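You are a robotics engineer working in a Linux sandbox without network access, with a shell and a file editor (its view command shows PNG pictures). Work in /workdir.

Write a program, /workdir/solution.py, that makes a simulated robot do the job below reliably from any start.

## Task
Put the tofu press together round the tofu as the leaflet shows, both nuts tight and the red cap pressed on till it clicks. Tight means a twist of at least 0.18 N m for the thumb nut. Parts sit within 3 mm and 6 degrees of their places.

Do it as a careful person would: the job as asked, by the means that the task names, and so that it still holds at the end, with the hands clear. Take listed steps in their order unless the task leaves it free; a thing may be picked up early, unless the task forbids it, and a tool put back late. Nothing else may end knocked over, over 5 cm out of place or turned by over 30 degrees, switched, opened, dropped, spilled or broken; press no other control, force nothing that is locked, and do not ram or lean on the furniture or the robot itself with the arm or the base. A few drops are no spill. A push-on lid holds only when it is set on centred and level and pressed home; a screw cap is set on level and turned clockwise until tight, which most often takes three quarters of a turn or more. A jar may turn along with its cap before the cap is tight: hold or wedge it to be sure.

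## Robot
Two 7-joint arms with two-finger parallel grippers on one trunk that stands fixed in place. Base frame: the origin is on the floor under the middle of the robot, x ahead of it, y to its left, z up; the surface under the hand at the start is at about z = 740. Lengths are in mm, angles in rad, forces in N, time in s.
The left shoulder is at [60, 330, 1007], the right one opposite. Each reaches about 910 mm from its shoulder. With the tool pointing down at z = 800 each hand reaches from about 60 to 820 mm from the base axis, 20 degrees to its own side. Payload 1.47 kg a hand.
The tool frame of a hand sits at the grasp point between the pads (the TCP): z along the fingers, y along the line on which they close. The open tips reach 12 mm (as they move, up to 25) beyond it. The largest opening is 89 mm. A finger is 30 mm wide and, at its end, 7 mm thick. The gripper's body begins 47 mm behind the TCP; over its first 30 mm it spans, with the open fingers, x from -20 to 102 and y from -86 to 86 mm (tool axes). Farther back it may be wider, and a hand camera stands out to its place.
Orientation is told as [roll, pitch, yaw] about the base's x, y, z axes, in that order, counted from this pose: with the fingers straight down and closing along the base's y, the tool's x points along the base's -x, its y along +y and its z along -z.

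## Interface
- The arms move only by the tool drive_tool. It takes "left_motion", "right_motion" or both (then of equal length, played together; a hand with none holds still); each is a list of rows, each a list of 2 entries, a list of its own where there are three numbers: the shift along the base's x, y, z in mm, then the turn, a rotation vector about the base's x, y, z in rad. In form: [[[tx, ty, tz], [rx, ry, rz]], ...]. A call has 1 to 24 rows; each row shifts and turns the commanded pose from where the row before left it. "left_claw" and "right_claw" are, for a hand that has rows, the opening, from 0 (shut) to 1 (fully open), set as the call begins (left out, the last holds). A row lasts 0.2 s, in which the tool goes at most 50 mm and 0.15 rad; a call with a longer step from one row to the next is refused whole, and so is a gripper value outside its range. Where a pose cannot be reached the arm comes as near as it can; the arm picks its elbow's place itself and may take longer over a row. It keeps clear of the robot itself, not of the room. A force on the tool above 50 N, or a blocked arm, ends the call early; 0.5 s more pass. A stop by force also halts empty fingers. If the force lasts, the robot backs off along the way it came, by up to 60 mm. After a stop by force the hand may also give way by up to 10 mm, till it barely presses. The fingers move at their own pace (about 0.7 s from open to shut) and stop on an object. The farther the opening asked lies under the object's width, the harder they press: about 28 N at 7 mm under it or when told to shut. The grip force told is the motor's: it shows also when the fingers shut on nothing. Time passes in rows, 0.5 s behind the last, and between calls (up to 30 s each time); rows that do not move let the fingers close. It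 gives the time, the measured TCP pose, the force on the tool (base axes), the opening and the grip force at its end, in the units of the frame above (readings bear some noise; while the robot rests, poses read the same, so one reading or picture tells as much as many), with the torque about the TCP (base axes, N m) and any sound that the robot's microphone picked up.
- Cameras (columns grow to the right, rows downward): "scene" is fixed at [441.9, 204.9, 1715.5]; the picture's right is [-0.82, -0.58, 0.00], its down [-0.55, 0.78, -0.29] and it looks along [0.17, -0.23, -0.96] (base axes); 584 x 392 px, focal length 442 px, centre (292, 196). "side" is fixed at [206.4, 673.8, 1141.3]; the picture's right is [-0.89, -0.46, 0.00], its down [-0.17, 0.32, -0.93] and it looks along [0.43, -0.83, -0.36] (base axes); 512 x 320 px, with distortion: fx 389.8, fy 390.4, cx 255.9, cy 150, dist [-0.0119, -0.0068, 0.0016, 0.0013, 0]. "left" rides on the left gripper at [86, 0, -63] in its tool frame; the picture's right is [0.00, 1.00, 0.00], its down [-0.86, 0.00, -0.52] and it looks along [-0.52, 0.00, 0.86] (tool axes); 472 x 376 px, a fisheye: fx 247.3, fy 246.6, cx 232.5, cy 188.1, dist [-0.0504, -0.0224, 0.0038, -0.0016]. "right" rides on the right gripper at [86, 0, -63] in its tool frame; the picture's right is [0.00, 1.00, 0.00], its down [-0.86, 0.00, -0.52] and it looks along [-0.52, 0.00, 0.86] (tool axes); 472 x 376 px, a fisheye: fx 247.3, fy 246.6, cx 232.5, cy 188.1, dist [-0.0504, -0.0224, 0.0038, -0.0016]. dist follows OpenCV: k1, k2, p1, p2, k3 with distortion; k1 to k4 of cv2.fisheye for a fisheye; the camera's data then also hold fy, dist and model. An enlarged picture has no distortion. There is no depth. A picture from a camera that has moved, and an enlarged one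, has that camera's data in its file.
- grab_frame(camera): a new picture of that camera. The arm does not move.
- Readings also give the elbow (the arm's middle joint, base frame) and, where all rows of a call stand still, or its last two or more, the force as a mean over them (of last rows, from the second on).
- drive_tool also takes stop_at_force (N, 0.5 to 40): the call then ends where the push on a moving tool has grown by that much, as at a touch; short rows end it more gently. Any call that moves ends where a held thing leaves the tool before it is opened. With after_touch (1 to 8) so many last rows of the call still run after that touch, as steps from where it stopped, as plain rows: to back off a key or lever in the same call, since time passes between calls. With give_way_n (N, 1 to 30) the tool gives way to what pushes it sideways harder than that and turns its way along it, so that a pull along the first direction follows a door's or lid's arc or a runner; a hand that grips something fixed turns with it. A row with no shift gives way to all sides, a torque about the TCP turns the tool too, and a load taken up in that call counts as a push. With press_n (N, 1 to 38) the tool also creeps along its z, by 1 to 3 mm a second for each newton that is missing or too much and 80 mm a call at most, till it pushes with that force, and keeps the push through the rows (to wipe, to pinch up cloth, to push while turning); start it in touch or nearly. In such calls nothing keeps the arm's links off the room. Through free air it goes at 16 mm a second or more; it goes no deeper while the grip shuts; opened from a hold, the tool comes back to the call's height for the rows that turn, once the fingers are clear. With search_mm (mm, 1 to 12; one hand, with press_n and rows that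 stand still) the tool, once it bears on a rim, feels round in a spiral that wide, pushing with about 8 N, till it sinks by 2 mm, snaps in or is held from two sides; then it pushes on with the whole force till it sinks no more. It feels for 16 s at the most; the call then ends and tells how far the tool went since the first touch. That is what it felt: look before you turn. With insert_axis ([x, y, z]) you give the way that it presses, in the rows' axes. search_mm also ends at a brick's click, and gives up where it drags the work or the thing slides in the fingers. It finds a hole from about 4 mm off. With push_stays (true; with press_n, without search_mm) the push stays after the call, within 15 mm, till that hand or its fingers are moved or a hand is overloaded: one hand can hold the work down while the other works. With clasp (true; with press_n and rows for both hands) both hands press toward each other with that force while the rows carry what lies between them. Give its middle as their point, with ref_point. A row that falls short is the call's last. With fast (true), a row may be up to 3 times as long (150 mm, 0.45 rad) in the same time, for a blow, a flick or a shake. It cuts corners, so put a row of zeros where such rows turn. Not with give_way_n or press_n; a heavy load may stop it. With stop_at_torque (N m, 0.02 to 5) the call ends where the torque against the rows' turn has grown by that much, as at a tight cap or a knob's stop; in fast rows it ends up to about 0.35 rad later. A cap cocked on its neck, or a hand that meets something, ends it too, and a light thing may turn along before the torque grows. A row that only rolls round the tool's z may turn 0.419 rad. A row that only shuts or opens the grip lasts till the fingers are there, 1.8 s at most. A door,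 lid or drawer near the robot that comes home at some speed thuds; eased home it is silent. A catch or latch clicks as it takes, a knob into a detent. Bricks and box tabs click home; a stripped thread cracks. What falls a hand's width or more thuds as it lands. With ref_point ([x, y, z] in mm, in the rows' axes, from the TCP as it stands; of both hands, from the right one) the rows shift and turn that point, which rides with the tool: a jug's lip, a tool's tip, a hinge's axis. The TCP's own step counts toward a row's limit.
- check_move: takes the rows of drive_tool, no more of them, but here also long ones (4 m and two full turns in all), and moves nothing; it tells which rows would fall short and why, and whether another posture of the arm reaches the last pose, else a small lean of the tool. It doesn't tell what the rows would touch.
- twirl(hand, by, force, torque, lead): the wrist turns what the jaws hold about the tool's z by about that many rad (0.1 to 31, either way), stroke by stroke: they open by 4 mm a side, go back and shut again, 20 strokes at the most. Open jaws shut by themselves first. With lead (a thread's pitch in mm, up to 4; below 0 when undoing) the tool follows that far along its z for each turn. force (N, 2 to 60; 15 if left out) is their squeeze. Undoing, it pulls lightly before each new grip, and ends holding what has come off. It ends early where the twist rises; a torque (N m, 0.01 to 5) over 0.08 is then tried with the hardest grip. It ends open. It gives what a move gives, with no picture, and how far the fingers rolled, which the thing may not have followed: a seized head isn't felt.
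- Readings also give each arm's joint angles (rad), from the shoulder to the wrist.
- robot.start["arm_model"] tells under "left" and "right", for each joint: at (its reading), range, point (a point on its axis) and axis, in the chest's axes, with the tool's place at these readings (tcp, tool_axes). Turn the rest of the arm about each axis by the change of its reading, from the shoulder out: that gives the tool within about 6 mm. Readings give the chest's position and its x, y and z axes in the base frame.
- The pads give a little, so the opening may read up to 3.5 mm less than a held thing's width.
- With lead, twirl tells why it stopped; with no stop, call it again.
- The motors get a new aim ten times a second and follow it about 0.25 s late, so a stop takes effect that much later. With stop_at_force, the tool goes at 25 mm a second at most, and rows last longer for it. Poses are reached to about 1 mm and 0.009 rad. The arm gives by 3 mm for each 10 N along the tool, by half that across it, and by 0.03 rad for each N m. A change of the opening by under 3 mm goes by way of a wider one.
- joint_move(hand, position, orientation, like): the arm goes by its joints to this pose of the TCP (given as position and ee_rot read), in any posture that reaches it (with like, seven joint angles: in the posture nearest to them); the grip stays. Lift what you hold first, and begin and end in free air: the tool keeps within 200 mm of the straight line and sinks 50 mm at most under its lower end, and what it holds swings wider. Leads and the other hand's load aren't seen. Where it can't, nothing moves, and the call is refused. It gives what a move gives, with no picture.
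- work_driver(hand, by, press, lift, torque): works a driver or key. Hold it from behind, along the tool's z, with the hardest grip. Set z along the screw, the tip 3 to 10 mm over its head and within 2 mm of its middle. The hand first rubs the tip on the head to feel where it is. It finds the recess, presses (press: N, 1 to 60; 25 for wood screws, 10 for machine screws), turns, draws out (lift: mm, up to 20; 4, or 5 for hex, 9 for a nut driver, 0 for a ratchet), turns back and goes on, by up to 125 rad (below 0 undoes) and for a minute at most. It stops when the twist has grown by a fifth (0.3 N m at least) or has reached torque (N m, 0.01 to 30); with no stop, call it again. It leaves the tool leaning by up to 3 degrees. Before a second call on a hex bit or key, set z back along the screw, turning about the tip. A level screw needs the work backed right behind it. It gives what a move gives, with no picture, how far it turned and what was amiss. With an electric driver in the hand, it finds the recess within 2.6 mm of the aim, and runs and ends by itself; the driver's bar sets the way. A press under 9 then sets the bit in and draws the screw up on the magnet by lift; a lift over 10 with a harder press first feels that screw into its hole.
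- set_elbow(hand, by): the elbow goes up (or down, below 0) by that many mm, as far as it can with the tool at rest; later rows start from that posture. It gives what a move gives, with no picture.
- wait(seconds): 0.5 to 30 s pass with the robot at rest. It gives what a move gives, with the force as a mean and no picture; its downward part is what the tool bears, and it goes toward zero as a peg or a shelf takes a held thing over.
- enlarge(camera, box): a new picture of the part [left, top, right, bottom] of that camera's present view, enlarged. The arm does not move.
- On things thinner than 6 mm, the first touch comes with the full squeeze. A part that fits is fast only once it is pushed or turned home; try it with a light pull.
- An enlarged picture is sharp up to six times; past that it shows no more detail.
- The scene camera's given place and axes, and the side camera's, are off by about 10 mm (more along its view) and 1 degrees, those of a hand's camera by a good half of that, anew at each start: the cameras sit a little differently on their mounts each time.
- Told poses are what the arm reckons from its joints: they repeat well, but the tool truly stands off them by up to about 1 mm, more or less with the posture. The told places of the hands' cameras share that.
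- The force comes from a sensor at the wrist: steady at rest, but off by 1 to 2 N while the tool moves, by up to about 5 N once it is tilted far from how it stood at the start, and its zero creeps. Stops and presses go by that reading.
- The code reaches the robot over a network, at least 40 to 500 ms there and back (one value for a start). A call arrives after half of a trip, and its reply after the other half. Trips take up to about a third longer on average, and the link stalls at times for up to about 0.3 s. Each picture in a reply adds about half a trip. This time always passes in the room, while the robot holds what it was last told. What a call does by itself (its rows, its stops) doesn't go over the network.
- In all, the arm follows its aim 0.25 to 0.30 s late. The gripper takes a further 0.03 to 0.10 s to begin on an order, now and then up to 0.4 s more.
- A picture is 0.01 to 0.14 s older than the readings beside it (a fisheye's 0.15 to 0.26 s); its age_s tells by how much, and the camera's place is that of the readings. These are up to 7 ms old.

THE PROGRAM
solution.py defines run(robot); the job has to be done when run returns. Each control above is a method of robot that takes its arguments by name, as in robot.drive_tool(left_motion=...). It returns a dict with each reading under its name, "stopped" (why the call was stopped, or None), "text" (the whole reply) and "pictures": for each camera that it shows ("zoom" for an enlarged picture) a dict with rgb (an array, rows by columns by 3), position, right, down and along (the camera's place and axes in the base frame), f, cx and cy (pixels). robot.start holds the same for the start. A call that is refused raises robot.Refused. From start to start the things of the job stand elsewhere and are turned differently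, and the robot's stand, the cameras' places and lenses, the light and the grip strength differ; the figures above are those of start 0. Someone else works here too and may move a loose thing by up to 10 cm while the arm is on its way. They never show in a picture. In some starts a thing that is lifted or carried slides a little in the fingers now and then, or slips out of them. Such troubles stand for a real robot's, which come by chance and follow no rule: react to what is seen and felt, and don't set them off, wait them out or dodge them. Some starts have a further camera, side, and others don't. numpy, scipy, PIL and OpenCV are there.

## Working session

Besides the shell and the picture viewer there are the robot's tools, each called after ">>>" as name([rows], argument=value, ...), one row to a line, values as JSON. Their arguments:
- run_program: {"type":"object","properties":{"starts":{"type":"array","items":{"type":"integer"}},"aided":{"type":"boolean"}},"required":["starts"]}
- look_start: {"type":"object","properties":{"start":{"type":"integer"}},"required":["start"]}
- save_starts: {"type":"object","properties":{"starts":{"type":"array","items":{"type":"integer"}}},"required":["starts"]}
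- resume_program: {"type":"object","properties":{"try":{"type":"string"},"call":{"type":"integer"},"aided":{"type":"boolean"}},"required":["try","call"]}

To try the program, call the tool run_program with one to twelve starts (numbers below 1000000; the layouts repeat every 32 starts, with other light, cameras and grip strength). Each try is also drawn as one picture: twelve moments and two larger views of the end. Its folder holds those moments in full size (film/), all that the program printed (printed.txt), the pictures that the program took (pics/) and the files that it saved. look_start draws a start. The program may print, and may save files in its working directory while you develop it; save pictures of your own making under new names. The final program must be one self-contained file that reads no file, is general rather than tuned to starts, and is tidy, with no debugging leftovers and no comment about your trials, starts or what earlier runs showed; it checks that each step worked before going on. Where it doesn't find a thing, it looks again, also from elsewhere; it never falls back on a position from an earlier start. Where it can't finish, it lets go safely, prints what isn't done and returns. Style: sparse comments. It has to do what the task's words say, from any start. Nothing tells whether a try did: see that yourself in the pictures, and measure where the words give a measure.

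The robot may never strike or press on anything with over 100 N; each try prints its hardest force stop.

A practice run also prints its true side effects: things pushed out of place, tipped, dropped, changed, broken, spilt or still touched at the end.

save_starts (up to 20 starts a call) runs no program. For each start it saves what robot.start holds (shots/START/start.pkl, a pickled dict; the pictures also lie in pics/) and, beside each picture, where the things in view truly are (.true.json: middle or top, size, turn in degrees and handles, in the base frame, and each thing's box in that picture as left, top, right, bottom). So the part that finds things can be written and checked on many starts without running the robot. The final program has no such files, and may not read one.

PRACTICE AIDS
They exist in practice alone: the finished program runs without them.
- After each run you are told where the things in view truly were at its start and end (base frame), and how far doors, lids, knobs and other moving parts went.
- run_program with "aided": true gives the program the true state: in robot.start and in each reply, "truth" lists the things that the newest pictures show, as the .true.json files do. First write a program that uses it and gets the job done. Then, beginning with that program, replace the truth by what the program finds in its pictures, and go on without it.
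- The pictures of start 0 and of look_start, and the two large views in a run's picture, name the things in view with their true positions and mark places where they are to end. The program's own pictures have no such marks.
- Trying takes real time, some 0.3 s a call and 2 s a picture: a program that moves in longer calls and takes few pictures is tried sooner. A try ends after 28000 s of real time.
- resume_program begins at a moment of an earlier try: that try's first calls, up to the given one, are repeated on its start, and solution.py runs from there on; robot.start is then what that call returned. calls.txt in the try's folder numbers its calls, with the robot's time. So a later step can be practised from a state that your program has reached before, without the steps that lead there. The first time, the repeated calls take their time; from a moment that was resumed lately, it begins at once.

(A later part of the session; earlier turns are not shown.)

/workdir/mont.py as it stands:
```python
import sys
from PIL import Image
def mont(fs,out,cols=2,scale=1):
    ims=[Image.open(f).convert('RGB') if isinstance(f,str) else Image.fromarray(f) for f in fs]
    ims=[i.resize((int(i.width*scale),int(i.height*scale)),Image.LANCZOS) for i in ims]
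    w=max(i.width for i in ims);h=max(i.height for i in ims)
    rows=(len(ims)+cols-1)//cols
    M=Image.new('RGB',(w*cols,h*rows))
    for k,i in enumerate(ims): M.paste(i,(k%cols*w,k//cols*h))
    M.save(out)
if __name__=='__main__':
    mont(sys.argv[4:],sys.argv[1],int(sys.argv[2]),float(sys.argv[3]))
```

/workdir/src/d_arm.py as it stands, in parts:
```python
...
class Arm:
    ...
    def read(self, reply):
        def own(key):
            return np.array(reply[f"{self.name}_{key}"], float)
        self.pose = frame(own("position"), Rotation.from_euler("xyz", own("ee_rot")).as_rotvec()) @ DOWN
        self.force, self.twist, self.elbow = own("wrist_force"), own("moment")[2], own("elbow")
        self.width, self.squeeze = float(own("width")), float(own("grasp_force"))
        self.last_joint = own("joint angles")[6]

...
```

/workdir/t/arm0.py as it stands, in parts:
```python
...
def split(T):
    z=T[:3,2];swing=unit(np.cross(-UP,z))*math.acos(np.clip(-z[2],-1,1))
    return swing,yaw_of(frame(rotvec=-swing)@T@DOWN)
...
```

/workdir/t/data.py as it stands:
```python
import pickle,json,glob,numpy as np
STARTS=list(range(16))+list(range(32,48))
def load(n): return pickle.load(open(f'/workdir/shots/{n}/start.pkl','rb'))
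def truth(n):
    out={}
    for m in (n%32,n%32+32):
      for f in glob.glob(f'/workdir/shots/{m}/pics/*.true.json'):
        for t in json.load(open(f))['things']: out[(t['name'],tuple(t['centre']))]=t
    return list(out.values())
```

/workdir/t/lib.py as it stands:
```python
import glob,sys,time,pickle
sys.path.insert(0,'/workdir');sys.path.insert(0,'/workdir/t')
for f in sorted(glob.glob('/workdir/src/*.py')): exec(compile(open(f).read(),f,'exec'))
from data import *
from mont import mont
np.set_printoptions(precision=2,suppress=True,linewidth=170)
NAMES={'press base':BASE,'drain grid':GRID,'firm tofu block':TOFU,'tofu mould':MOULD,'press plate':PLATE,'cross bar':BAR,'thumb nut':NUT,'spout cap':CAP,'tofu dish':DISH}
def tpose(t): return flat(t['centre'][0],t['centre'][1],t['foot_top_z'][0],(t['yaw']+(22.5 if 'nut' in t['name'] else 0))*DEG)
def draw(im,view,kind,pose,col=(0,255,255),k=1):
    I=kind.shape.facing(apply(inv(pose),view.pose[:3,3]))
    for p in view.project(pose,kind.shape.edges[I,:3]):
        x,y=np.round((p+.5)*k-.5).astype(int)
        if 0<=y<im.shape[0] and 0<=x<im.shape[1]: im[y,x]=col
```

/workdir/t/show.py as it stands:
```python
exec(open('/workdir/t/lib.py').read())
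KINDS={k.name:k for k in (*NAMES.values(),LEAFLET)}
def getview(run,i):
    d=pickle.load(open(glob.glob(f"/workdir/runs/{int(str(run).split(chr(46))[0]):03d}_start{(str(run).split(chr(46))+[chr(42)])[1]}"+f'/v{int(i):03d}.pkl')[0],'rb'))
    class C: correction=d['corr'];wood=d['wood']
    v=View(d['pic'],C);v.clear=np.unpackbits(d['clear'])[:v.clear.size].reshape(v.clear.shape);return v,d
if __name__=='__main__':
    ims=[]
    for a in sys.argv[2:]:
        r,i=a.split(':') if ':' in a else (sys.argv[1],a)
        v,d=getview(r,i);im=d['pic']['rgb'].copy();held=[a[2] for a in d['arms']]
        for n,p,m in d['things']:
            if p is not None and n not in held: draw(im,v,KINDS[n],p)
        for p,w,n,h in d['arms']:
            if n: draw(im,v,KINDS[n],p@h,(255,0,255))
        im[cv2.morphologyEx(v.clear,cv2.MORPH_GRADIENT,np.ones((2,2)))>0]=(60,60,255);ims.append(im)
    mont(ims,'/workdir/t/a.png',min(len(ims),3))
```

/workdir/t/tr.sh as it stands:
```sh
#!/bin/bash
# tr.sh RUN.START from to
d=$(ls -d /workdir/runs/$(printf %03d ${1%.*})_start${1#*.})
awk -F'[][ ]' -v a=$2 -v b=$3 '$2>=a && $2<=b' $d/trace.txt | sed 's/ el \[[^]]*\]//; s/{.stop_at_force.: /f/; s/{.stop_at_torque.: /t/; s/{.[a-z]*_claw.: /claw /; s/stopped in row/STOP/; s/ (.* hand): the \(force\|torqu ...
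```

>>> run_program(starts=[0,2,3,4,6,7], aided=true)

```text
start 0: the program ran to its end; ended at 597 s after 344 calls; force stops 0; side effects: none; picture: runs/016_start0/film.png
truly, at the start (base frame, mm): press base middle [645.0, -30.0, 807.0], turned -90.0 degrees; drain grid middle [537.0, 242.0, 748.0], turned 60.0 degrees; firm tofu block middle [707.0, 241.0, 762.0], turned -91.0 degrees; tofu mould middle [608.0, -365.0, 769.0], turned 25.0 degrees; press plate middle [678.0, -241.0, 757.0], turned 13.0 degrees; cross bar middle [792.0, 43.0, 748.0], turned 86.0 degrees; thumb nut middle [503.0, 26.0, 749.0], turned -142.0 degrees; thumb nut middle [799.0, -270.0, 749.0], turned -136.0 degrees; spout cap middle [557.0, -185.0, 750.0], turned -173.0 degrees; tofu dish middle [707.0, 241.0, 745.0], turned -88.0 degrees
truly, at the end (base frame, mm): press base middle [645.0, -30.0, 807.0], turned -90.0 degrees; drain grid middle [653.0, -30.0, 772.0], turned 90.0 degrees; firm tofu block middle [653.0, -30.0, 798.0], turned -90.0 degrees; tofu mould middle [653.0, -29.0, 799.0], turned 90.0 degrees; press plate middle [653.0, -29.0, 833.0], turned 90.0 degrees; cross bar middle [653.0, -30.0, 859.0], turned 90.0 degrees; thumb nut middle [653.0, 58.0, 876.0], turned -11.0 degrees; thumb nut middle [653.0, -118.0, 876.0], turned -55.0 degrees; spout cap middle [597.0, -79.0, 780.0], turned -168.0 degrees
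The press is put together.
calls 344 pictures 77 sim 597 real 837

start 2: the program ran to its end; ended at 62 s after 26 calls; force stops 0; side effects: none; picture: runs/016_start2/film.png
truly, at the start (base frame, mm): press base middle [685.0, 96.0, 807.0], turned -90.0 degrees; drain grid middle [507.0, 45.0, 748.0], turned -90.0 degrees; firm tofu block middle [733.0, 458.0, 758.0], turned 158.0 degrees; tofu mould middle [706.0, -197.0, 769.0], turned -97.0 degrees; press plate middle [720.0, -319.0, 757.0], turned -180.0 degrees; cross bar middle [803.0, 109.0, 748.0], turned -99.0 degrees; thumb nut middle [416.0, 297.0, 749.0], turned 107.0 degrees; thumb nut middle [707.0, -80.0, 749.0], turned 140.0 degrees; spout cap middle [373.0, -111.0, 750.0], turned -90.0 degrees
truly, at the end (base frame, mm): press base middle [685.0, 96.0, 807.0], turned -90.0 degrees; drain grid middle [507.0, 45.0, 748.0], turned -90.0 degrees; firm tofu block middle [733.0, 458.0, 758.0], turned 158.0 degrees; tofu mould middle [706.0, -197.0, 769.0], turned -97.0 degrees; press plate middle [720.0, -319.0, 757.0], turned -180.0 degrees; cross bar middle [803.0, 109.0, 748.0], turned -99.0 degrees; thumb nut middle [416.0, 297.0, 749.0], turned 107.0 degrees; thumb nut middle [707.0, -80.0, 749.0], turned 140.0 degrees; spout cap middle [373.0, -111.0, 750.0], turned -90.0 degrees
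cap: the left hand falls short of its aim
cap: the left hand falls short of its aim
cap: the left hand falls short of its aim
Not in place: cap, grid, tofu, mould, plate, bar, nut, nut
calls 26 pictures 9 sim 62 real 74

start 3: the program ran to its end; ended at 236 s after 142 calls; force stops 0; side effects: none; picture: runs/016_start3/film.png
truly, at the start (base frame, mm): press base middle [522.0, -9.0, 807.0], turned -135.0 degrees; drain grid middle [424.0, 209.0, 748.0], turned -157.0 degrees; firm tofu block middle [624.0, 371.0, 758.0], turned 154.0 degrees; tofu mould middle [415.0, -279.0, 769.0], turned -118.0 degrees; press plate middle [773.0, 56.0, 757.0], turned 174.0 degrees; cross bar middle [711.0, -147.0, 748.0], turned -77.0 degrees; thumb nut middle [489.0, 296.0, 749.0], turned -15.0 degrees; thumb nut middle [900.0, -193.0, 749.0], turned 81.0 degrees; spout cap middle [599.0, -222.0, 750.0], turned -145.0 degrees; tofu dish middle [695.0, 210.0, 745.0], turned -90.0 degrees
truly, at the end (base frame, mm): press base middle [522.0, -9.0, 807.0], turned -135.0 degrees; drain grid middle [528.0, -15.0, 772.0], turned -135.0 degrees; firm tofu block middle [528.0, -14.0, 798.0], turned 45.0 degrees; tofu mould middle [359.0, -170.0, 769.0], turned -157.0 degrees; press plate middle [773.0, 56.0, 757.0], turned 174.0 degrees; cross bar middle [711.0, -147.0, 748.0], turned -77.0 degrees; thumb nut middle [489.0, 296.0, 749.0], turned -15.0 degrees; thumb nut middle [900.0, -193.0, 749.0], turned 81.0 degrees; spout cap middle [453.0, -11.0, 780.0], turned -103.0 degrees
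mould: the right hand was stopped: stopped in row 10 (right hand): the held thing left the tool
mould: the mould is not in the fingers
mould: the mould is not to be seen
Not in place: mould, plate, bar, nut, nut
calls 142 pictures 54 sim 236 real 332

start 4: the program ran to its end; ended at 132 s after 67 calls; force stops 0; side effects: none; picture: runs/016_start4/film.png
truly, at the start (base frame, mm): press base middle [709.0, -22.0, 807.0], turned -11.0 degrees; drain grid middle [383.0, 212.0, 748.0], turned -138.0 degrees; firm tofu block middle [659.0, 255.0, 762.0], turned -89.0 degrees; tofu mould middle [386.0, -160.0, 769.0], turned -173.0 degrees; press plate middle [669.0, -324.0, 757.0], turned 114.0 degrees; cross bar middle [476.0, 15.0, 748.0], turned -146.0 degrees; thumb nut middle [761.0, 174.0, 749.0], turned 176.0 degrees; thumb nut middle [803.0, -206.0, 749.0], turned 101.0 degrees; spout cap middle [569.0, -306.0, 750.0], turned 116.0 degrees
truly, at the end (base frame, mm): press base middle [577.0, 15.0, 807.0], turned -11.0 degrees; drain grid middle [383.0, 212.0, 748.0], turned -138.0 degrees; firm tofu block middle [659.0, 255.0, 762.0], turned -89.0 degrees; tofu mould middle [386.0, -160.0, 769.0], turned -173.0 degrees; press plate middle [669.0, -324.0, 757.0], turned 114.0 degrees; cross bar middle [431.0, 33.0, 748.0], turned -118.0 degrees; thumb nut middle [761.0, 174.0, 749.0], turned 176.0 degrees; thumb nut middle [803.0, -206.0, 749.0], turned 101.0 degrees; spout cap middle [613.0, -74.0, 750.0], turned 142.0 degrees
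cap: the right hand was stopped: stopped in row 12 (right hand): the held thing left the tool
cap: the cap is not in the fingers
cap: no hand gets at the cap
Not in place: cap, grid, tofu, mould, plate, bar, nut, nut
calls 67 pictures 29 sim 131 real 168

start 6: the program ran to its end; ended at 626 s after 335 calls; force stops 0; side effects: none; picture: runs/016_start6/film.png
truly, at the start (base frame, mm): press base middle [545.0, -160.0, 807.0], turned 142.0 degrees; drain grid middle [559.0, 148.0, 748.0], turned -100.0 degrees; firm tofu block middle [716.0, 397.0, 758.0], turned 86.0 degrees; tofu mould middle [829.0, -416.0, 769.0], turned -38.0 degrees; press plate middle [577.0, -355.0, 757.0], turned -16.0 degrees; cross bar middle [765.0, -105.0, 748.0], turned -90.0 degrees; thumb nut middle [539.0, 9.0, 749.0], turned -125.0 degrees; thumb nut middle [793.0, -258.0, 749.0], turned -40.0 degrees; spout cap middle [677.0, -409.0, 750.0], turned -91.0 degrees
truly, at the end (base frame, mm): press base middle [545.0, -160.0, 807.0], turned 141.0 degrees; drain grid middle [541.0, -166.0, 772.0], turned -39.0 degrees; firm tofu block middle [542.0, -166.0, 798.0], turned -39.0 degrees; tofu mould middle [542.0, -166.0, 799.0], turned -39.0 degrees; press plate middle [542.0, -165.0, 833.0], turned -39.0 degrees; cross bar middle [541.0, -166.0, 859.0], turned -39.0 degrees; thumb nut middle [472.0, -111.0, 876.0], turned -28.0 degrees; thumb nut middle [609.0, -221.0, 876.0], turned -96.0 degrees; spout cap middle [536.0, -91.0, 780.0], turned 8.0 degrees
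The press is put together.
calls 335 pictures 78 sim 626 real 861

start 7: the program ran to its end; ended at 575 s after 339 calls; force stops 0; side effects: none; picture: runs/016_start7/film.png
truly, at the start (base frame, mm): press base middle [499.0, 4.0, 807.0], turned -26.0 degrees; drain grid middle [686.0, 112.0, 748.0], turned 79.0 degrees; firm tofu block middle [727.0, 421.0, 758.0], turned 119.0 degrees; tofu mould middle [880.0, -298.0, 769.0], turned 1.0 degrees; press plate middle [681.0, -433.0, 757.0], turned -64.0 degrees; cross bar middle [822.0, 155.0, 748.0], turned -90.0 degrees; thumb nut middle [554.0, 265.0, 749.0], turned 145.0 degrees; thumb nut middle [766.0, -205.0, 749.0], turned 42.0 degrees; spout cap middle [669.0, -238.0, 750.0], turned 156.0 degrees; tofu dish middle [745.0, 260.0, 745.0], turned -90.0 degrees
truly, at the end (base frame, mm): press base middle [499.0, 3.0, 807.0], turned -27.0 degrees; drain grid middle [503.0, 11.0, 772.0], turned 153.0 degrees; firm tofu block middle [503.0, 10.0, 798.0], turned 153.0 degrees; tofu mould middle [503.0, 10.0, 799.0], turned -27.0 degrees; press plate middle [504.0, 10.0, 833.0], turned -27.0 degrees; cross bar middle [503.0, 10.0, 859.0], turned -27.0 degrees; thumb nut middle [424.0, 50.0, 876.0], turned 144.0 degrees; thumb nut middle [581.0, -29.0, 876.0], turned -87.0 degrees; spout cap middle [522.0, -62.0, 780.0], turned 137.0 degrees
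The press is put together.
calls 339 pictures 77 sim 574 real 813
```

```bash
cd /workdir; ls runs | tail -6
```

```text
016_start0
016_start2
016_start3
016_start4
016_start6
016_start7
```

```bash
cd /workdir; sed 's/ F \[[^]]*\] M [-0-9.]*//' runs/016_start2/trace.txt | cut -c1-330 | head -32; echo; t/tr.sh 16.3 104 142; echo;  t/tr.sh 16.4 22 70
```

```text
[0 0s] -- clear_hands real 0
[1 3s]   . l 12 [-112.3  189.   -83.1]  [300.2, 399.5, 1006.9] w 88.8 0.1 j7 -1.497 el [-105.  509. 1179.] 
[2 6s]   . r 12 [-154.  -308.    -2.7]  [298.8, -400.1, 1006.8] w 88.8 0.1 j7 -2.0 el [-123. -329. 1242.] 
[2 6s] -- search base real 5
[3 6s] look scene v001
[3 6s]    fit leaflet 0.75 [888.2 111.3 740. ] -0.4 [-50.6   0.3] d [-3.1 -5.9  0. ] 
[4 6s] look scene v002
[4 6s]    fit base 0.70 [694.3 115.8 763.2] 88.9 [ 0.2 -0.8] d [-8.9 -1.8 23.2] err [ 9.6 18.9 23.7] 178.9 tilt 0
[4 6s]    fit base 0.95 [694.5 116.  763.1] -91.0 [-0.7 -1.1] d [ 0.1  0.1 -0.2] err [ 8.7 18.7 23.6] -1.0 tilt 0
[4 6s] -- calibrate left real 10
[5 12s]   . l 19 [ 367.2 -300.2  -66.9]  [667.6, 100.2, 940.2] w 88.8 0.1 j7 -1.976 el [ 309.  328. 1171.] 
[6 12s] look left v003
[6 12s]    fit base 0.59 [688.3  93.4 738.4] 88.9 [0.1 0.4] d [-0.6 -3.7 -1.6] err [ 3.3 -2.1 -1.1] 178.9 tilt 0
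[6 12s]    fit base 0.88 [688.3  93.3 738.1] -91.1 [-0.3  0.2] d [ 0.1 -0.1 -0.3] err [ 3.  -2.5 -1.4] -1.1 tilt 0
[7 16s]   . l 13 [ 21.5 -46.9  -0.2]  [684.1, 64.1, 940.1] w 88.8 0.2 j7 -0.983 el [ 342.  301. 1099.]  left hand out of reach, approached as far as the arm can: row 9 (row 9: joint 1 at its end (1 is at the shoulder); short by 5.0 mm and 0.087 rad)
[8 17s]   . l 4 [  5.  -10.8  -0.1]  [683.8, 63.3, 939.8] w 88.8 0.0 j7 -0.953 el [ 341.  301. 1099.]  left hand out of reach, approached as far as the arm can: row 1 (row 1: joint 1 at its end (1 is at the shoulder); short by 5.0 mm and 0.087 rad)
[8 17s] !! SETBACK the left hand falls short of its aim
[8 17s] -- search base real 20
[9 21s]   . l 19 [-383.8  336.7   67.2]  [299.7, 399.0, 1006.6] w 88.8 0.1 j7 0.093 el [  -7.  613. 1070.] 
[10 21s] look scene v004
[10 21s] -- calibrate left real 26
[11 27s]   . l 24 [ 388.7 -243.9  -66.6]  [687.2, 155.3, 940.3] w 88.8 0.1 j7 2.553 el [ 312.  356. 1163.] 
[12 28s]   . l 1 [0. 0. 0.]  [687.2, 155.1, 940.3] w 88.8 0.1 j7 2.553 el [ 312.  356. 1163.] 
[13 28s] look left v005
[13 28s]    fit base 0.50 [692.1  92.4 737.5] 88.3 [1.1 0.8] d [ 3.2 -2.9 -2.5] err [ 8.4 -2.7 -2.1] 178.3 tilt 0
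[13 28s]    fit base 0.91 [681.1  93.1 739.1] -91.1 [0.5 0.2] d [-10.9   0.7   1.6] err [-3.3 -2.6 -0.4] -1.1 tilt 0
[14 33s]   . l 13 [ 23.3 -34.9  -0.3]  [711.3, 120.1, 939.4] w 88.8 0.0 j7 1.351 el [ 334.  303. 1120.] 
[15 33s] look left v006
[15 33s]    fit base 0.93 [680.8  97.8 738.7] -91.1 [ 0.5 -0.2] d [-2.3  0.3 -1.3] err [-3.7  1.6 -0.8] -1.1 tilt 0
[15 33s]    fit base 0.93 [680.8  97.8 738.7] -91.1 [ 0.5 -0.2] d [-0. -0. -0.] err [-3.6  1.6 -0.8] -1.1 tilt 0
[16 36s]   . l 13 [ -4.9 -33.6   0.6]  [706.1, 98.0, 939.6] w 88.8 0.1 j7 0.618 el [ 342.  298. 1096.]  left hand out of reach, approached as far as the arm can: row 8 (row 8: joint 1 at its end (1 is at the shoulder); short by 3.0 mm and 0.052 rad)
[17 37s]   . l 5 [  0.3 -11.5   0.4]  [706.1, 95.6, 939.1] w 88.8 0.0 j7 0.517 el [ 342.  297. 1096.]  left hand out of reach, approached as far as the arm can: row 2 (row 2: joint 1 at its end (1 is at the shoulder); short by 6.0 mm and 0.122 rad)

[104 166s]    moved firm tofu block [528. -14. 798.] 45.0 0
[104 166s]    fit base 0.91 [522.3  -8.6 739.7] -134.4 [ 0.1 -0. ] d [ 0.1 -0.1  0. ] err [0.4 0.4 0.2] 0.6 tilt 0
[104 166s]    fit tofu 0.99 [527.9 -13.6 779.7] -134.6 [ 0.1 -0. ] d [-0.2  0.6  0. ] err [-0.1  0.3 -0.3] 0.4 tilt 0
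[105 166s] == mount mould real 244
[105 166s] -- take mould real 244
[106 173s]   . l 19 [-227.5  413.8  124.5]  [300.5, 400.2, 1006.1] F [-0.3, -0.2, 0.1] M 0.0 w 56.0 0.1 j7 -0.738 
[107 173s] chose right tilt 10 cost 0.17 
[108 176s]   . r 12 [ 111.5  114.6 -123.2]  [411.7, -284.4, 884.6] F [0.2, 0.2, -0.4] M 0.01 w 32.0 0.0 j7 -0.197 
[109 177s]   . r 1 [0. 0. 0.] claw 76.0} [411.7, -284.2, 884.1] F [-0.2, 0.0, -0.2] M 0.01 w 76.0 0.0 j7 -0.197 
[110 177s]    fit mould 0.99 [ 414.1 -279.1  740. ] 62.3 [-0. -0.] d [0.1 0.9 0. ] err [-0.9 -0.1  0. ] 0.3 tilt 0
[111 177s] chose right tilt 10 cost 0.17 
[112 180s]   . r 4 [ -0.2   0.1 -53.4]  [411.3, -284.5, 830.7] F [-0.4, -0.4, -0.7] M 0.01 w 76.0 0.0 j7 -0.175 
[113 181s]   . r 2 [ 0.1  0.2 -2. ]  [411.1, -284.1, 828.4] F [-0.6, -0.5, 0.0] M 0.01 w 76.0 0.1 j7 -0.173 
[114 181s]    fit mould 0.97 [ 414.4 -279.   740. ] 62.3 [-0. -0.] d [ 0.3  0.  -0. ] err [-0.6 -0.  -0. ] 0.3 tilt 0
[115 184s]   . r 11 [  3.3   5.1 -31.7] f4} [415.5, -278.7, 796.5] F [-0.2, 0.0, -0.1] M 0.01 w 76.0 0.1 j7 -0.133 
[116 185s]   . r 1 [0. 0. 0.] claw 52.0} [415.5, -278.7, 796.7] F [0.1, -0.2, 0.3] M 0.03 w 58.0 16.0 j7 -0.133 
[117 186s]   . r 4 [ 0.  0. 25.]  [415.2, -278.3, 821.2] F [-0.1, 0.1, -1.0] M 0.0 w 58.0 15.5 j7 -0.15 
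[118 186s]    moved tofu mould [ 415. -278.  794.] -118.0 0
[118 186s]    fit mould 0.99 [ 414.7 -279.   764.3] 62.1 [-0.   0.1] d [-0.2  0.1 -0.1] err [-0.3 -0.9 -0.7] 0.1 tilt 0
[118 186s] -- insert right real 268
[119 189s]   . r 15 [113.6 264.4  74.3]  [491.9, -91.3, 957.6] F [-2.0, 1.0, 0.1] M -0.02 w 52.0 0.0 j7 0.251 STOP 10 (right hand): the held thin heard: thud
[119 189s] !! SETBACK the right hand was stopped: STOP 10 (right hand): the held thing left the tool
[119 189s] -- clear_hands real 271
[120 191s]   . r 4 [ 0.  0. 30.]  [493.4, -94.5, 986.8] F [0.0, -0.4, -0.2] M 0.01 w 52.0 0.0 j7 0.236 
[120 191s] !! SETBACK the mould is not in the fingers
[120 191s] -- clear_hands real 272
[121 194s]   . r 14 [-193.5 -305.6   20.1]  [299.6, -401.3, 1006.9] F [-0.3, 0.0, -0.5] M 0.02 w 52.0 0.0 j7 1.065 
[121 194s] -- search mould real 276
[122 194s]    moved tofu mould [ 359. -170.  769.] -157.0 90
[123 194s]    fit mould 0.58 [ 358.2 -171.1  743.6] 22.9 [0.1 0. ] d [-3.3  1.9  3.6] err [-0.8 -1.1  3.6] -0.1 tilt 90
[124 200s]   . l 16 [ 59.5 -60.2 -36.1]  [360.2, 339.9, 969.7] F [0.1, -0.2, 0.0] M 0.01 w 56.0 0.0 j7 -1.864 
[126 203s]   . l 11 [239.8  40.1   0.3]  [600.2, 380.1, 970.5] F [0.1, -0.2, 0.3] M 0.0 w 56.0 0.1 j7 -2.068 
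[128 207s]   . l 12 [  39.8 -270.1   -0.5]  [640.5, 109.2, 969.9] F [-0.1, -0.2, 0.1] M 0.01 w 56.0 0.0 j7 -2.176 
[130 210s]   . l 12 [-260.5    0.8    0.1]  [379.8, 110.3, 969.4] F [-0.3, -0.5, 0.1] M 0.01 w 56.0 0.0 j7 -1.944 
[132 214s]   . l 15 [-79.9 289.6  37.5]  [298.9, 399.2, 1007.3] F [-0.1, -0.4, 0.1] M 0.01 w 56.0 0.1 j7 -1.079 
[133 219s]   . r 24 [ 57.9  58.7 -36.9]  [357.0, -341.1, 970.7] F [-0.3, -0.3, 0.1] M 0.01 w 52.0 0.0 j7 -1.403 
[134 221s]   . r 4 [2.5 2.6 0. ]  [359.6, -338.4, 970.5] F [-0.4, -0.2, -0.2] M 0.0 w 52.0 0.1 j7 -1.504 
[135 221s]    fit mould 0.06 [ 421.7 -282.6  740. ] 64.6 [-0. -0.] d [ 7.3 -3.6  0. ] err [  62.7 -112.6   -0. ] 41.6 tilt 90
[135 221s]    fit mould 0.06 [ 421.7 -282.6  740. ] 64.6 [-0. -0.] d [ 7.3 -3.6  0. ] err [  62.7 -112.6   -0. ] 41.6 tilt 90
[136 225s]   . r 11 [240.4 -41.6  -0.5]  [600.3, -379.9, 969.4] F [-0.5, 0.1, 0.2] M 0.01 w 52.0 0.1 j7 -1.892 
[138 228s]   . r 12 [ 39.7 269.9   0.6]  [640.1, -109.8, 970.5] F [-0.4, -0.2, -0.2] M 0.0 w 52.0 0.1 j7 -2.077 
[140 231s]   . r 12 [-260.1   -0.2   -0.5]  [380.2, -110.5, 969.4] F [-0.5, 0.4, -0.4] M 0.0 w 52.0 0.0 j7 -1.663 
[141 231s]    fit mould 0.06 [ 422.5 -280.7  740. ] 67.7 [-0. -0.] d [ 8.1 -1.6  0. ] err [  63.5 -110.7   -0. ] 44.7 tilt 90
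[141 231s]    fit mould 0.64 [ 358.3 -171.   740. ] 23.0 [-0.  0.] d [-1.5  0.7  0. ] err [-0.8 -1.   0. ] -0.0 tilt 90
[141 231s]    fit mould 0.06 [ 422.5 -280.7  740. ] 67.7 [-0. -0.] d [ 8.1 -1.6  0. ] err [  63.5 -110.7   -0. ] 44.7 tilt 90
[141 231s] !! SETBACK the mould is not to be seen
[141 231s] -- clear_hands real 327
[142 236s]   . r 17 [ -80.3 -289.6   37.5]  [299.8, -400.0, 1007.5] F [0.1, 0.1, -0.2] M 0.01 w 52.0 0.0 j7 -0.473 
[142 236s] -- clear_hands real 332

[22 39s]    fit mould 0.96 [ 385.4 -159.7  744.1] 7.2 [-0.  -0.1] d [-2.6  2.7  4.1] err [-0.6  0.2  4.1] 0.2 tilt 0
[23 39s]    fit plate 0.95 [ 670.3 -324.5  737.7] 114.2 [ 0.3 -0.8] d [ 0.9 -0.3 -2.3] err [ 1.4 -0.8 -2.3] 0.2 tilt 0
[24 39s]    fit nut 1.00 [757.8 177.2 745.4] 19.0 [ 0.  -0.1] d [-2.9  0.5  5.4] err [-3.2  3.2  5.4] 0.5 tilt 0
[25 39s]    fit nut 1.00 [ 802.5 -203.1  742.5] 34.8 [-0.2 -0.1] d [-2.8  2.   2.5] err [-0.5  2.9  2.5] 1.3 tilt 0
[25 39s] == mount cap real 62
[25 39s] -- draw_base_near real 62
[25 39s] -- calibrate left real 63
[26 52s]   . l 21 [ 351.6 -421.7  -66.8]  [652.5, -21.7, 940.0] F [-0.2, 0.1, -0.2] M 0.0 w 88.7 0.0 j7 -2.402 
[27 52s]    fit base 0.61 [704.2 -26.9 741.4] 168.8 [0.2 0. ] d [5.8 0.8 1.4] err [-4.6 -4.9  1.9] 179.8 tilt 0
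[27 52s]    fit base 0.93 [704.1 -26.9 741.6] -11.2 [0.3 0.1] d [-0.  -0.1  0.2] err [-4.5 -4.8  2.1] -0.2 tilt 0
[28 56s]   . l 13 [ -6.9 -11.7   0. ]  [644.6, -34.2, 939.4] F [0.1, 0.3, 0.2] M -0.01 w 88.7 0.0 j7 -1.267 
[29 56s]    fit base 0.67 [712.1 -27.1 741.6] 168.8 [0.2 0.3] d [ 1.6 -3.3  1.6] err [ 3.3 -4.7  2.1] 179.8 tilt 0
[29 56s]    fit base 0.94 [712.1 -27.1 741.5] -11.3 [0.  0.1] d [-0.  -0.  -0.1] err [ 3.1 -5.   2. ] -0.3 tilt 0
[30 61s]   . l 13 [20.2 31.3  0.6]  [664.4, -2.5, 940.6] F [-0.1, 0.2, -0.2] M -0.01 w 88.7 0.1 j7 -0.218 
[31 61s]    fit base 0.56 [716.2 -21.  741.9] 168.7 [0.1 1.3] d [17.  -4.7  1.9] err [7.3 2.6 2.4] 179.7 tilt 0
[31 61s]    fit base 0.93 [715.3 -20.6 741.5] -11.2 [-0.4  0.3] d [-0.9  0.4 -0.4] err [5.9 1.7 2. ] -0.2 tilt 0
[32 66s]   . l 13 [18.5 36.  -0.6]  [683.8, 33.7, 939.5] F [-0.1, -0.1, -0.1] M 0.0 w 88.7 0.1 j7 0.878 
[33 66s]    fit base 0.95 [710.6 -14.7 741.4] -11.3 [-0.  -0.1] d [ 2.7 -1.8  1.4] err [1.6 7.1 1.9] -0.3 tilt 0
[34 70s]   . l 13 [-0.1 -0.2  0.5]  [683.9, 33.4, 940.8] F [-0.1, 0.1, 0.2] M 0.0 w 88.7 0.0 j7 1.995 
[35 70s]    fit base 0.93 [702.9 -16.7 740.9] -11.1 [-0.  -0.3] d [0.6 1.2 0.9] err [-6.1  4.9  1.4] -0.1 tilt 0
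[37 76s]   . l 22 [-60.9 -29.6 -16.8]  [622.2, 4.7, 923.3] F [-0.3, -0.3, -0.2] M 0.0 w 88.7 0.1 j7 -0.229 
[38 78s]   . l 1 [0. 0. 0.] claw 36.0} [622.2, 4.6, 923.1] F [-0.3, -0.2, 0.0] M 0.0 w 35.9 0.1 j7 -0.237 
[39 78s]    fit base 0.93 [708.7 -21.3 740. ] -11.3 [-0. -0.] d [ 0.3 -0.1 -0. ] err [-0.3  0.7  0.5] -0.3 tilt 0
[40 80s]   . l 3 [  1.1  -0.8 -17.1]  [623.3, 3.4, 906.3] F [-0.1, 0.1, 0.0] M 0.0 w 35.9 0.0 j7 -0.225 
[41 81s]   . l 2 [ 0.   0.2 -2.2]  [624.0, 4.1, 904.1] F [0.0, 0.0, 0.1] M -0.01 w 35.9 0.1 j7 -0.227 
[42 84s]   . l 11 [  0.   0. -50.] f5} [623.9, 4.3, 854.3] F [0.0, 0.0, -0.4] M 0.0 w 35.9 0.0 j7 -0.255 
[43 86s]   . l 1 [0. 0. 0.] claw 7.0} [623.7, 3.7, 854.6] F [-0.4, -0.2, -0.3] M 0.03 w 14.1 27.6 j7 -0.26 
[44 91s]   . l 24 [-115.9   31.1    0. ] f25} [510.8, 35.1, 854.8] F [5.0, -0.7, 0.0] M 0.02 w 14.1 28.0 j7 -0.213 
[45 93s]   . l 4 [-19.3   5.2   0. ] f25} [492.1, 40.7, 854.6] F [4.7, -0.9, -0.2] M 0.02 w 14.1 27.6 j7 -0.183 
[46 94s]   . l 1 [0. 0. 0.] claw 36.0} [491.1, 41.1, 854.5] F [0.1, -0.1, 0.0] M -0.01 w 35.5 0.0 j7 -0.182 
[47 96s]   . l 5 [ 0.  0. 80.]  [489.3, 41.0, 934.8] F [0.1, -0.3, -0.1] M -0.01 w 35.5 0.0 j7 -0.084 
[48 96s]    moved press base [577.  15. 807.] -11.0 0
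[48 96s]    moved cross bar [431.  33. 748.] -118.0 0
[48 96s]    fit base 0.89 [576.9  15.6 739.9] -11.3 [-0. -0.] d [ 3.4  0.7 -0. ] err [-0.2  0.6  0.4] -0.3 tilt 0
[48 96s] -- take cap real 124
[49 102s]   . l 16 [-189.3  358.9   72.2]  [299.1, 399.6, 1006.6] F [-0.1, -0.4, 0.0] M 0.0 w 35.5 0.1 j7 0.529 
[50 102s] chose right tilt 0 cost 0.00 
[51 107s]   . r 16 [ 270.1   94.5 -160.1]  [570.1, -305.4, 847.1] F [0.6, 0.1, 0.1] M 0.0 w 88.7 0.1 j7 1.216 
[52 108s]   . r 1 [0. 0. 0.] claw 38.0} [570.0, -305.3, 847.0] F [0.2, 0.0, 0.2] M 0.0 w 38.0 0.0 j7 1.216 
[53 108s]    fit cap 0.95 [ 568.9 -304.9  740. ] -4.6 [-0.  0.] d [-1.2  0.6 -0. ] err [-0.1  1.1 -0. ] 3.1 tilt 0
[53 108s]    fit plate 0.81 [ 668.9 -322.1  739.9] 113.4 [-0.  0.] d [-1.   1.1 -0.1] err [-0.1  1.9 -0.1] -0.6 tilt 0
[54 108s] chose right tilt 0 cost 0.00 
[55 112s]   . r 4 [ -1.1   0.4 -53. ]  [569.2, -305.5, 793.6] F [0.5, -0.1, 0.3] M 0.0 w 38.0 0.0 j7 1.136 
[56 113s]   . r 2 [-0.1  0.3 -1.8]  [569.1, -304.4, 792.3] F [0.3, 0.0, 0.3] M 0.0 w 38.0 0.1 j7 1.136 
[57 113s]    fit cap 0.96 [ 568.9 -305.2  739.9] -4.9 [-0.  0.] d [-0.  -0.2 -0.1] err [-0.1  0.8 -0.1] 2.8 tilt 0
[58 116s]   . r 8 [ -0.2  -0.8 -22.4] f4} [569.3, -305.7, 769.7] F [0.1, 0.1, 0.6] M 0.0 w 38.0 0.1 j7 1.112 
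[59 118s]   . r 1 [0. 0. 0.] claw 13.0} [569.2, -305.6, 769.7] F [0.4, -0.2, 0.4] M 0.0 w 19.9 27.9 j7 1.105 
[60 119s]   . r 4 [ 0.  0. 25.]  [569.3, -306.0, 794.8] F [0.2, 0.0, 0.0] M -0.01 w 19.9 27.8 j7 1.134 
[61 119s]    moved spout cap [ 569. -306.  775.] 116.0 0
[61 119s]    fit cap 0.67 [ 569.4 -305.5  765.4] -4.6 [-0.  -0.1] d [-0.   0.   0.4] err [0.4 0.4 0.4] 3.1 tilt 0
[61 119s] -- insert right real 152
[62 123s]   . r 12 [ 47.2 264.2  37.5]  [616.4, -41.1, 831.5] F [0.5, 0.0, 0.2] M 0.0 w 13.1 0.0 j7 1.817 STOP 12 (right hand): the held thin
[62 123s] !! SETBACK the right hand was stopped: STOP 12 (right hand): the held thing left the tool
[62 123s] -- clear_hands real 156
[63 125s]   . r 4 [ 0.  0. 30.]  [616.9, -41.1, 861.3] F [0.3, 0.2, 0.3] M 0.0 w 13.1 0.1 j7 1.834 
[63 125s] !! SETBACK the cap is not in the fingers
[63 125s] -- clear_hands real 158
[64 126s]   . r 1 [0. 0. 0.] claw 25.1} [616.8, -41.1, 861.3] F [0.4, 0.0, 0.4] M 0.0 w 25.3 0.0 j7 1.834 
[65 131s]   . r 20 [-316.8 -359.   145.7]  [299.3, -399.5, 1007.3] F [0.3, -0.1, 0.3] M 0.0 w 25.3 0.1 j7 1.403 
[65 131s] -- search cap real 163
[66 131s]    moved spout cap [613. -74. 750.] 142.0 0
[67 131s]    fit cap 0.87 [613.2 -74.8 732.7] 1.3 [-0.1 -0. ] d [ 0.7  0.6 -7.3] err [ 0.2 -0.8 -7.3] 5.5 tilt 0
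[67 131s] == mount cap real 167
[67 131s] -- take cap real 167
[67 131s] !! SETBACK no hand gets at the cap
[67 131s] -- clear_hands real 168
[67 131s] -- clear_hands real 168
```

```bash
cd /workdir; grep -n "look" runs/016_start3/trace.txt | tail -12 | tr '\n' ' '; grep -n "look" runs/016_start4/trace.txt | tail -2; cat > t/raw.py <<'E'
exec(open('/workdir/t/show.py').read().split("if __name__")[0])
ims=[getview(*a.split(':'))[1]['pic']['rgb'] for a in sys.argv[1:]]
mont(ims,'/workdir/t/a.png',min(len(ims),4))
E
grep -B3 "fit grid" runs/016_start3/trace.txt | grep look | tr '\n' ' '; python3 t/raw.py 16.3:46 16.3:54 16.4:29 16.3:33 16.3:34 16.3:37 15.5:28 16.3:42
```

```text
198:[114 181s] look right v043 203:[118 186s] look right v044 215:[122 194s] look scene v045 217:[123 194s] look scene v046 220:[125 200s] look left v047 222:[127 203s] look left v048 224:[129 207s] look left v049 226:[131 210s] look left v050 230:[135 221s] look right v051 234:[137 225s] look right v052 236:[139 228s] look right v053 238:[141 231s] look right v054 117:[66 131s] look scene v028
119:[67 131s] look scene v029
[19 34s] look scene v011 [20 34s] look scene v012 [64 112s] look left v030 [68 116s] look left v031 [72 121s] look left v032 [74 125s] look left v033 [82 135s] look left v034 
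```

View /workdir/t/a.png

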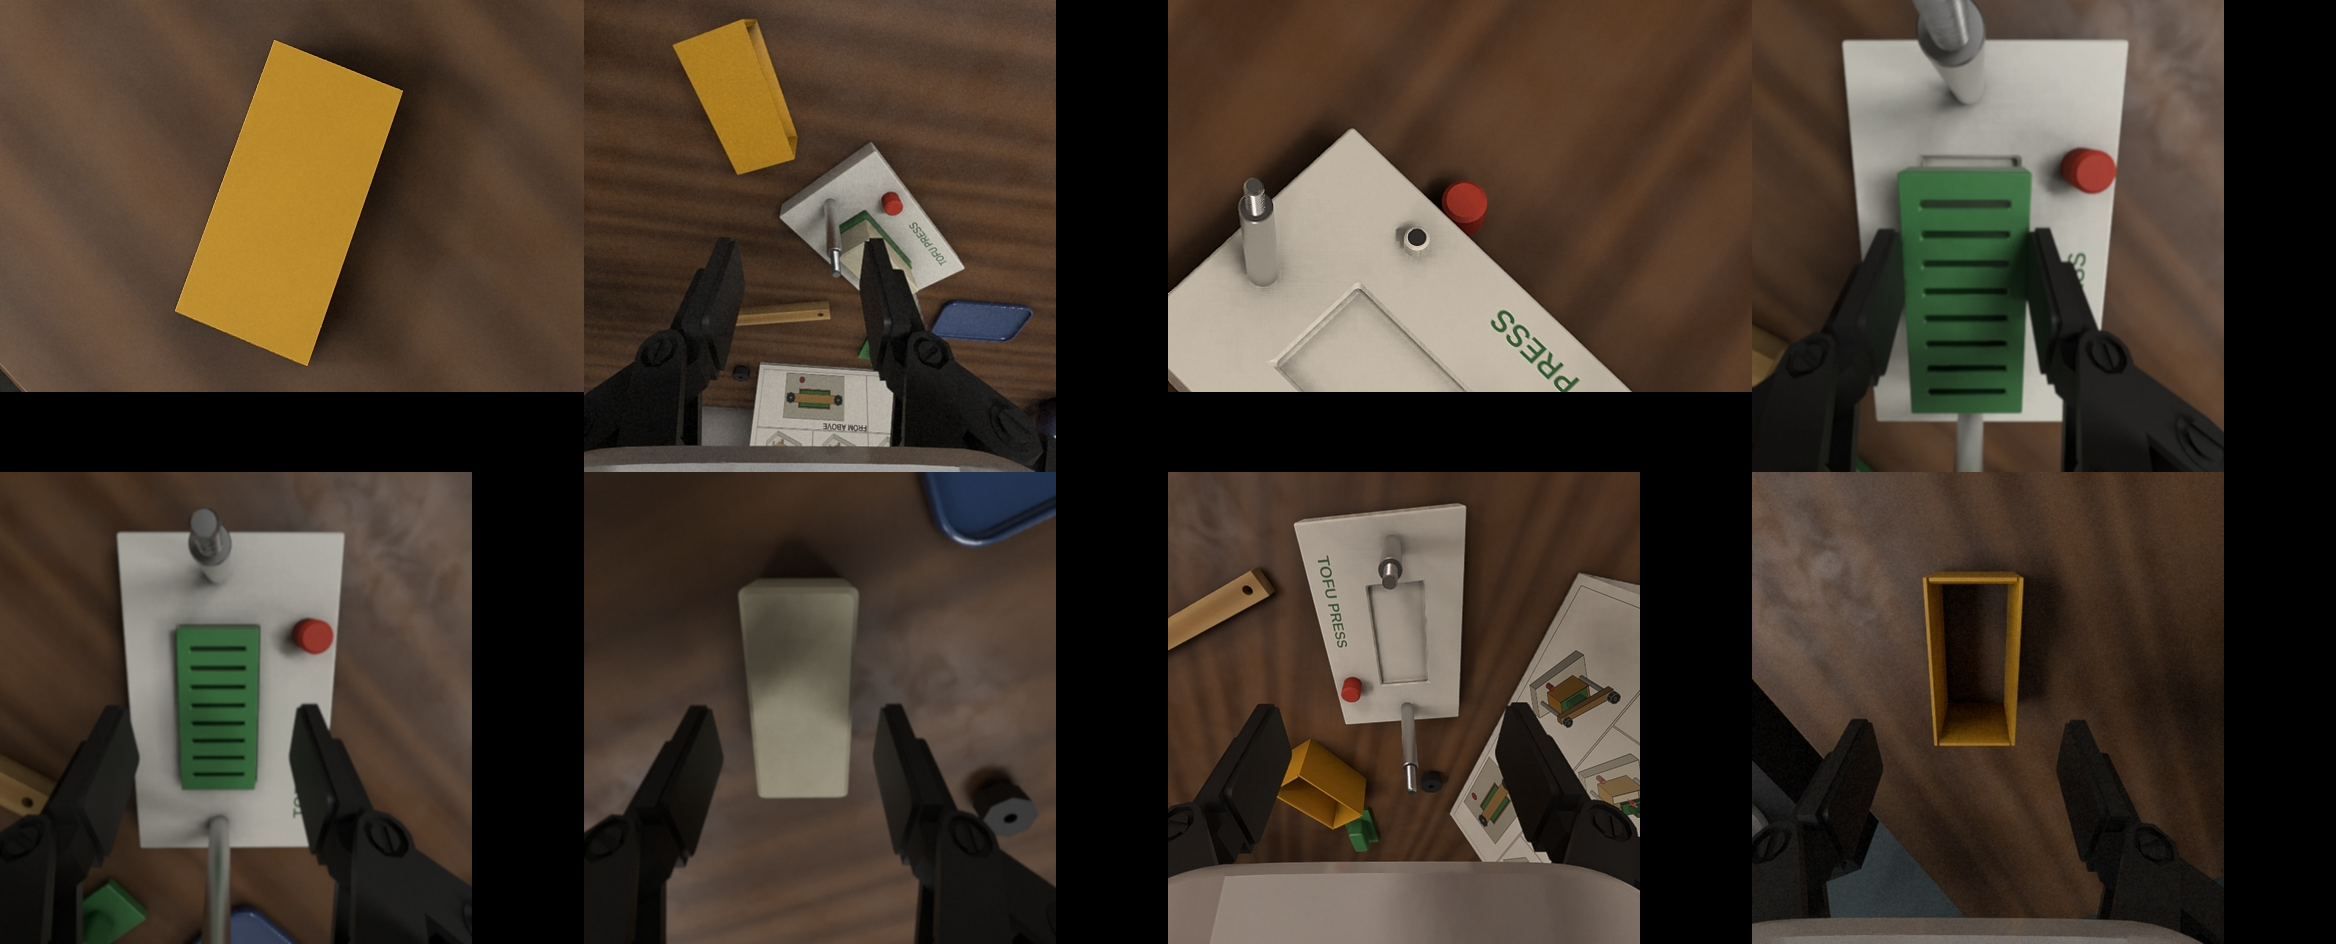

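```bash
cd /workdir; cat > t/q3.py <<'E'
exec(open('/workdir/t/lib.py').read())
s=load(2)
for h in ('left','right'):
    m=s['arm_model'][h]
    for k in m: print(h,k,np.array(m[k]).round(2).tolist())
for n in range(16):
    s=load(n);print(n,s['left_joint angles'],s['left_elbow'],s['right_joint angles'],s['right_elbow'],s['chest position'])
E
python3 t/q3.py; grep -h "out of reach\|check " runs/01[56]*/trace.txt | sed 's/ F \[[^]]*\] M [-0-9.]*//' | cut -c1-260 | grep -v "joint 1 at"; head -c 600 runs/016_start2/calls.txt
```

```text
left at [1.49, -0.63, -0.83, 2.02, -0.45, 1.57, -2.38]
left range [[-3.05, 3.05], [-2.02, 2.06], [-3.05, 3.05], [-0.05, 3.16], [-3.05, 3.05], [-1.66, 3.11], [-3.05, 3.05]]
left point [[60.0, 330.0, 0.0], [60.0, 330.0, 0.0], [46.0, 501.2, 237.4], [86.9, 475.6, 258.2], [357.2, 263.2, 329.8], [357.2, 263.2, 329.8], [412.2, 210.7, 232.9]]
left axis [[0.0, 0.0, -1.0], [1.0, 0.08, 0.0], [0.05, -0.58, -0.81], [0.63, 0.65, -0.43], [-0.72, 0.69, -0.0], [0.69, 0.72, 0.0], [-0.0, 0.0, 1.0]]
1 3.1 s drive_tool
2 6.1 s drive_tool
3 6.2 s enlarge
4 7.0 s enlarge
5 12.0 s drive_tool
6 12.1 s enlarge
7 15.9 s drive_tool
8 16.8 s drive_tool
9 21.2 s drive_tool
10 21.3 s enlarge
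11 27.3 s drive_tool
12 28.2 s drive_tool
13 28.2 s enlarge
14 32.7 s drive_tool
15 32.8 s enlarge
16 36.3 s drive_tool
17 37.3 s drive_tool
18 41.8 s drive_tool
19 41.9 s enlarge
20 46.9 s drive_tool
21 47.0 s enlarge
22 52.6 s drive_tool
23 52.7 s enlarge
24 56.0 s drive_tool
25 57.1 s drive_tool
26 61.5 s drive_toolTraceback (most recent call last):
  File "/workdir/t/q3.py", line 5, in <module>
    for k in m: print(h,k,np.array(m[k]).round(2).tolist())
                          ~~~~~~~~~~~~~~~~~~~~^^^
numpy._core._exceptions._UFuncOutputCastingError: Cannot cast ufunc 'multiply' output from dtype('float64') to dtype('bool') with casting rule 'same_kind'
```

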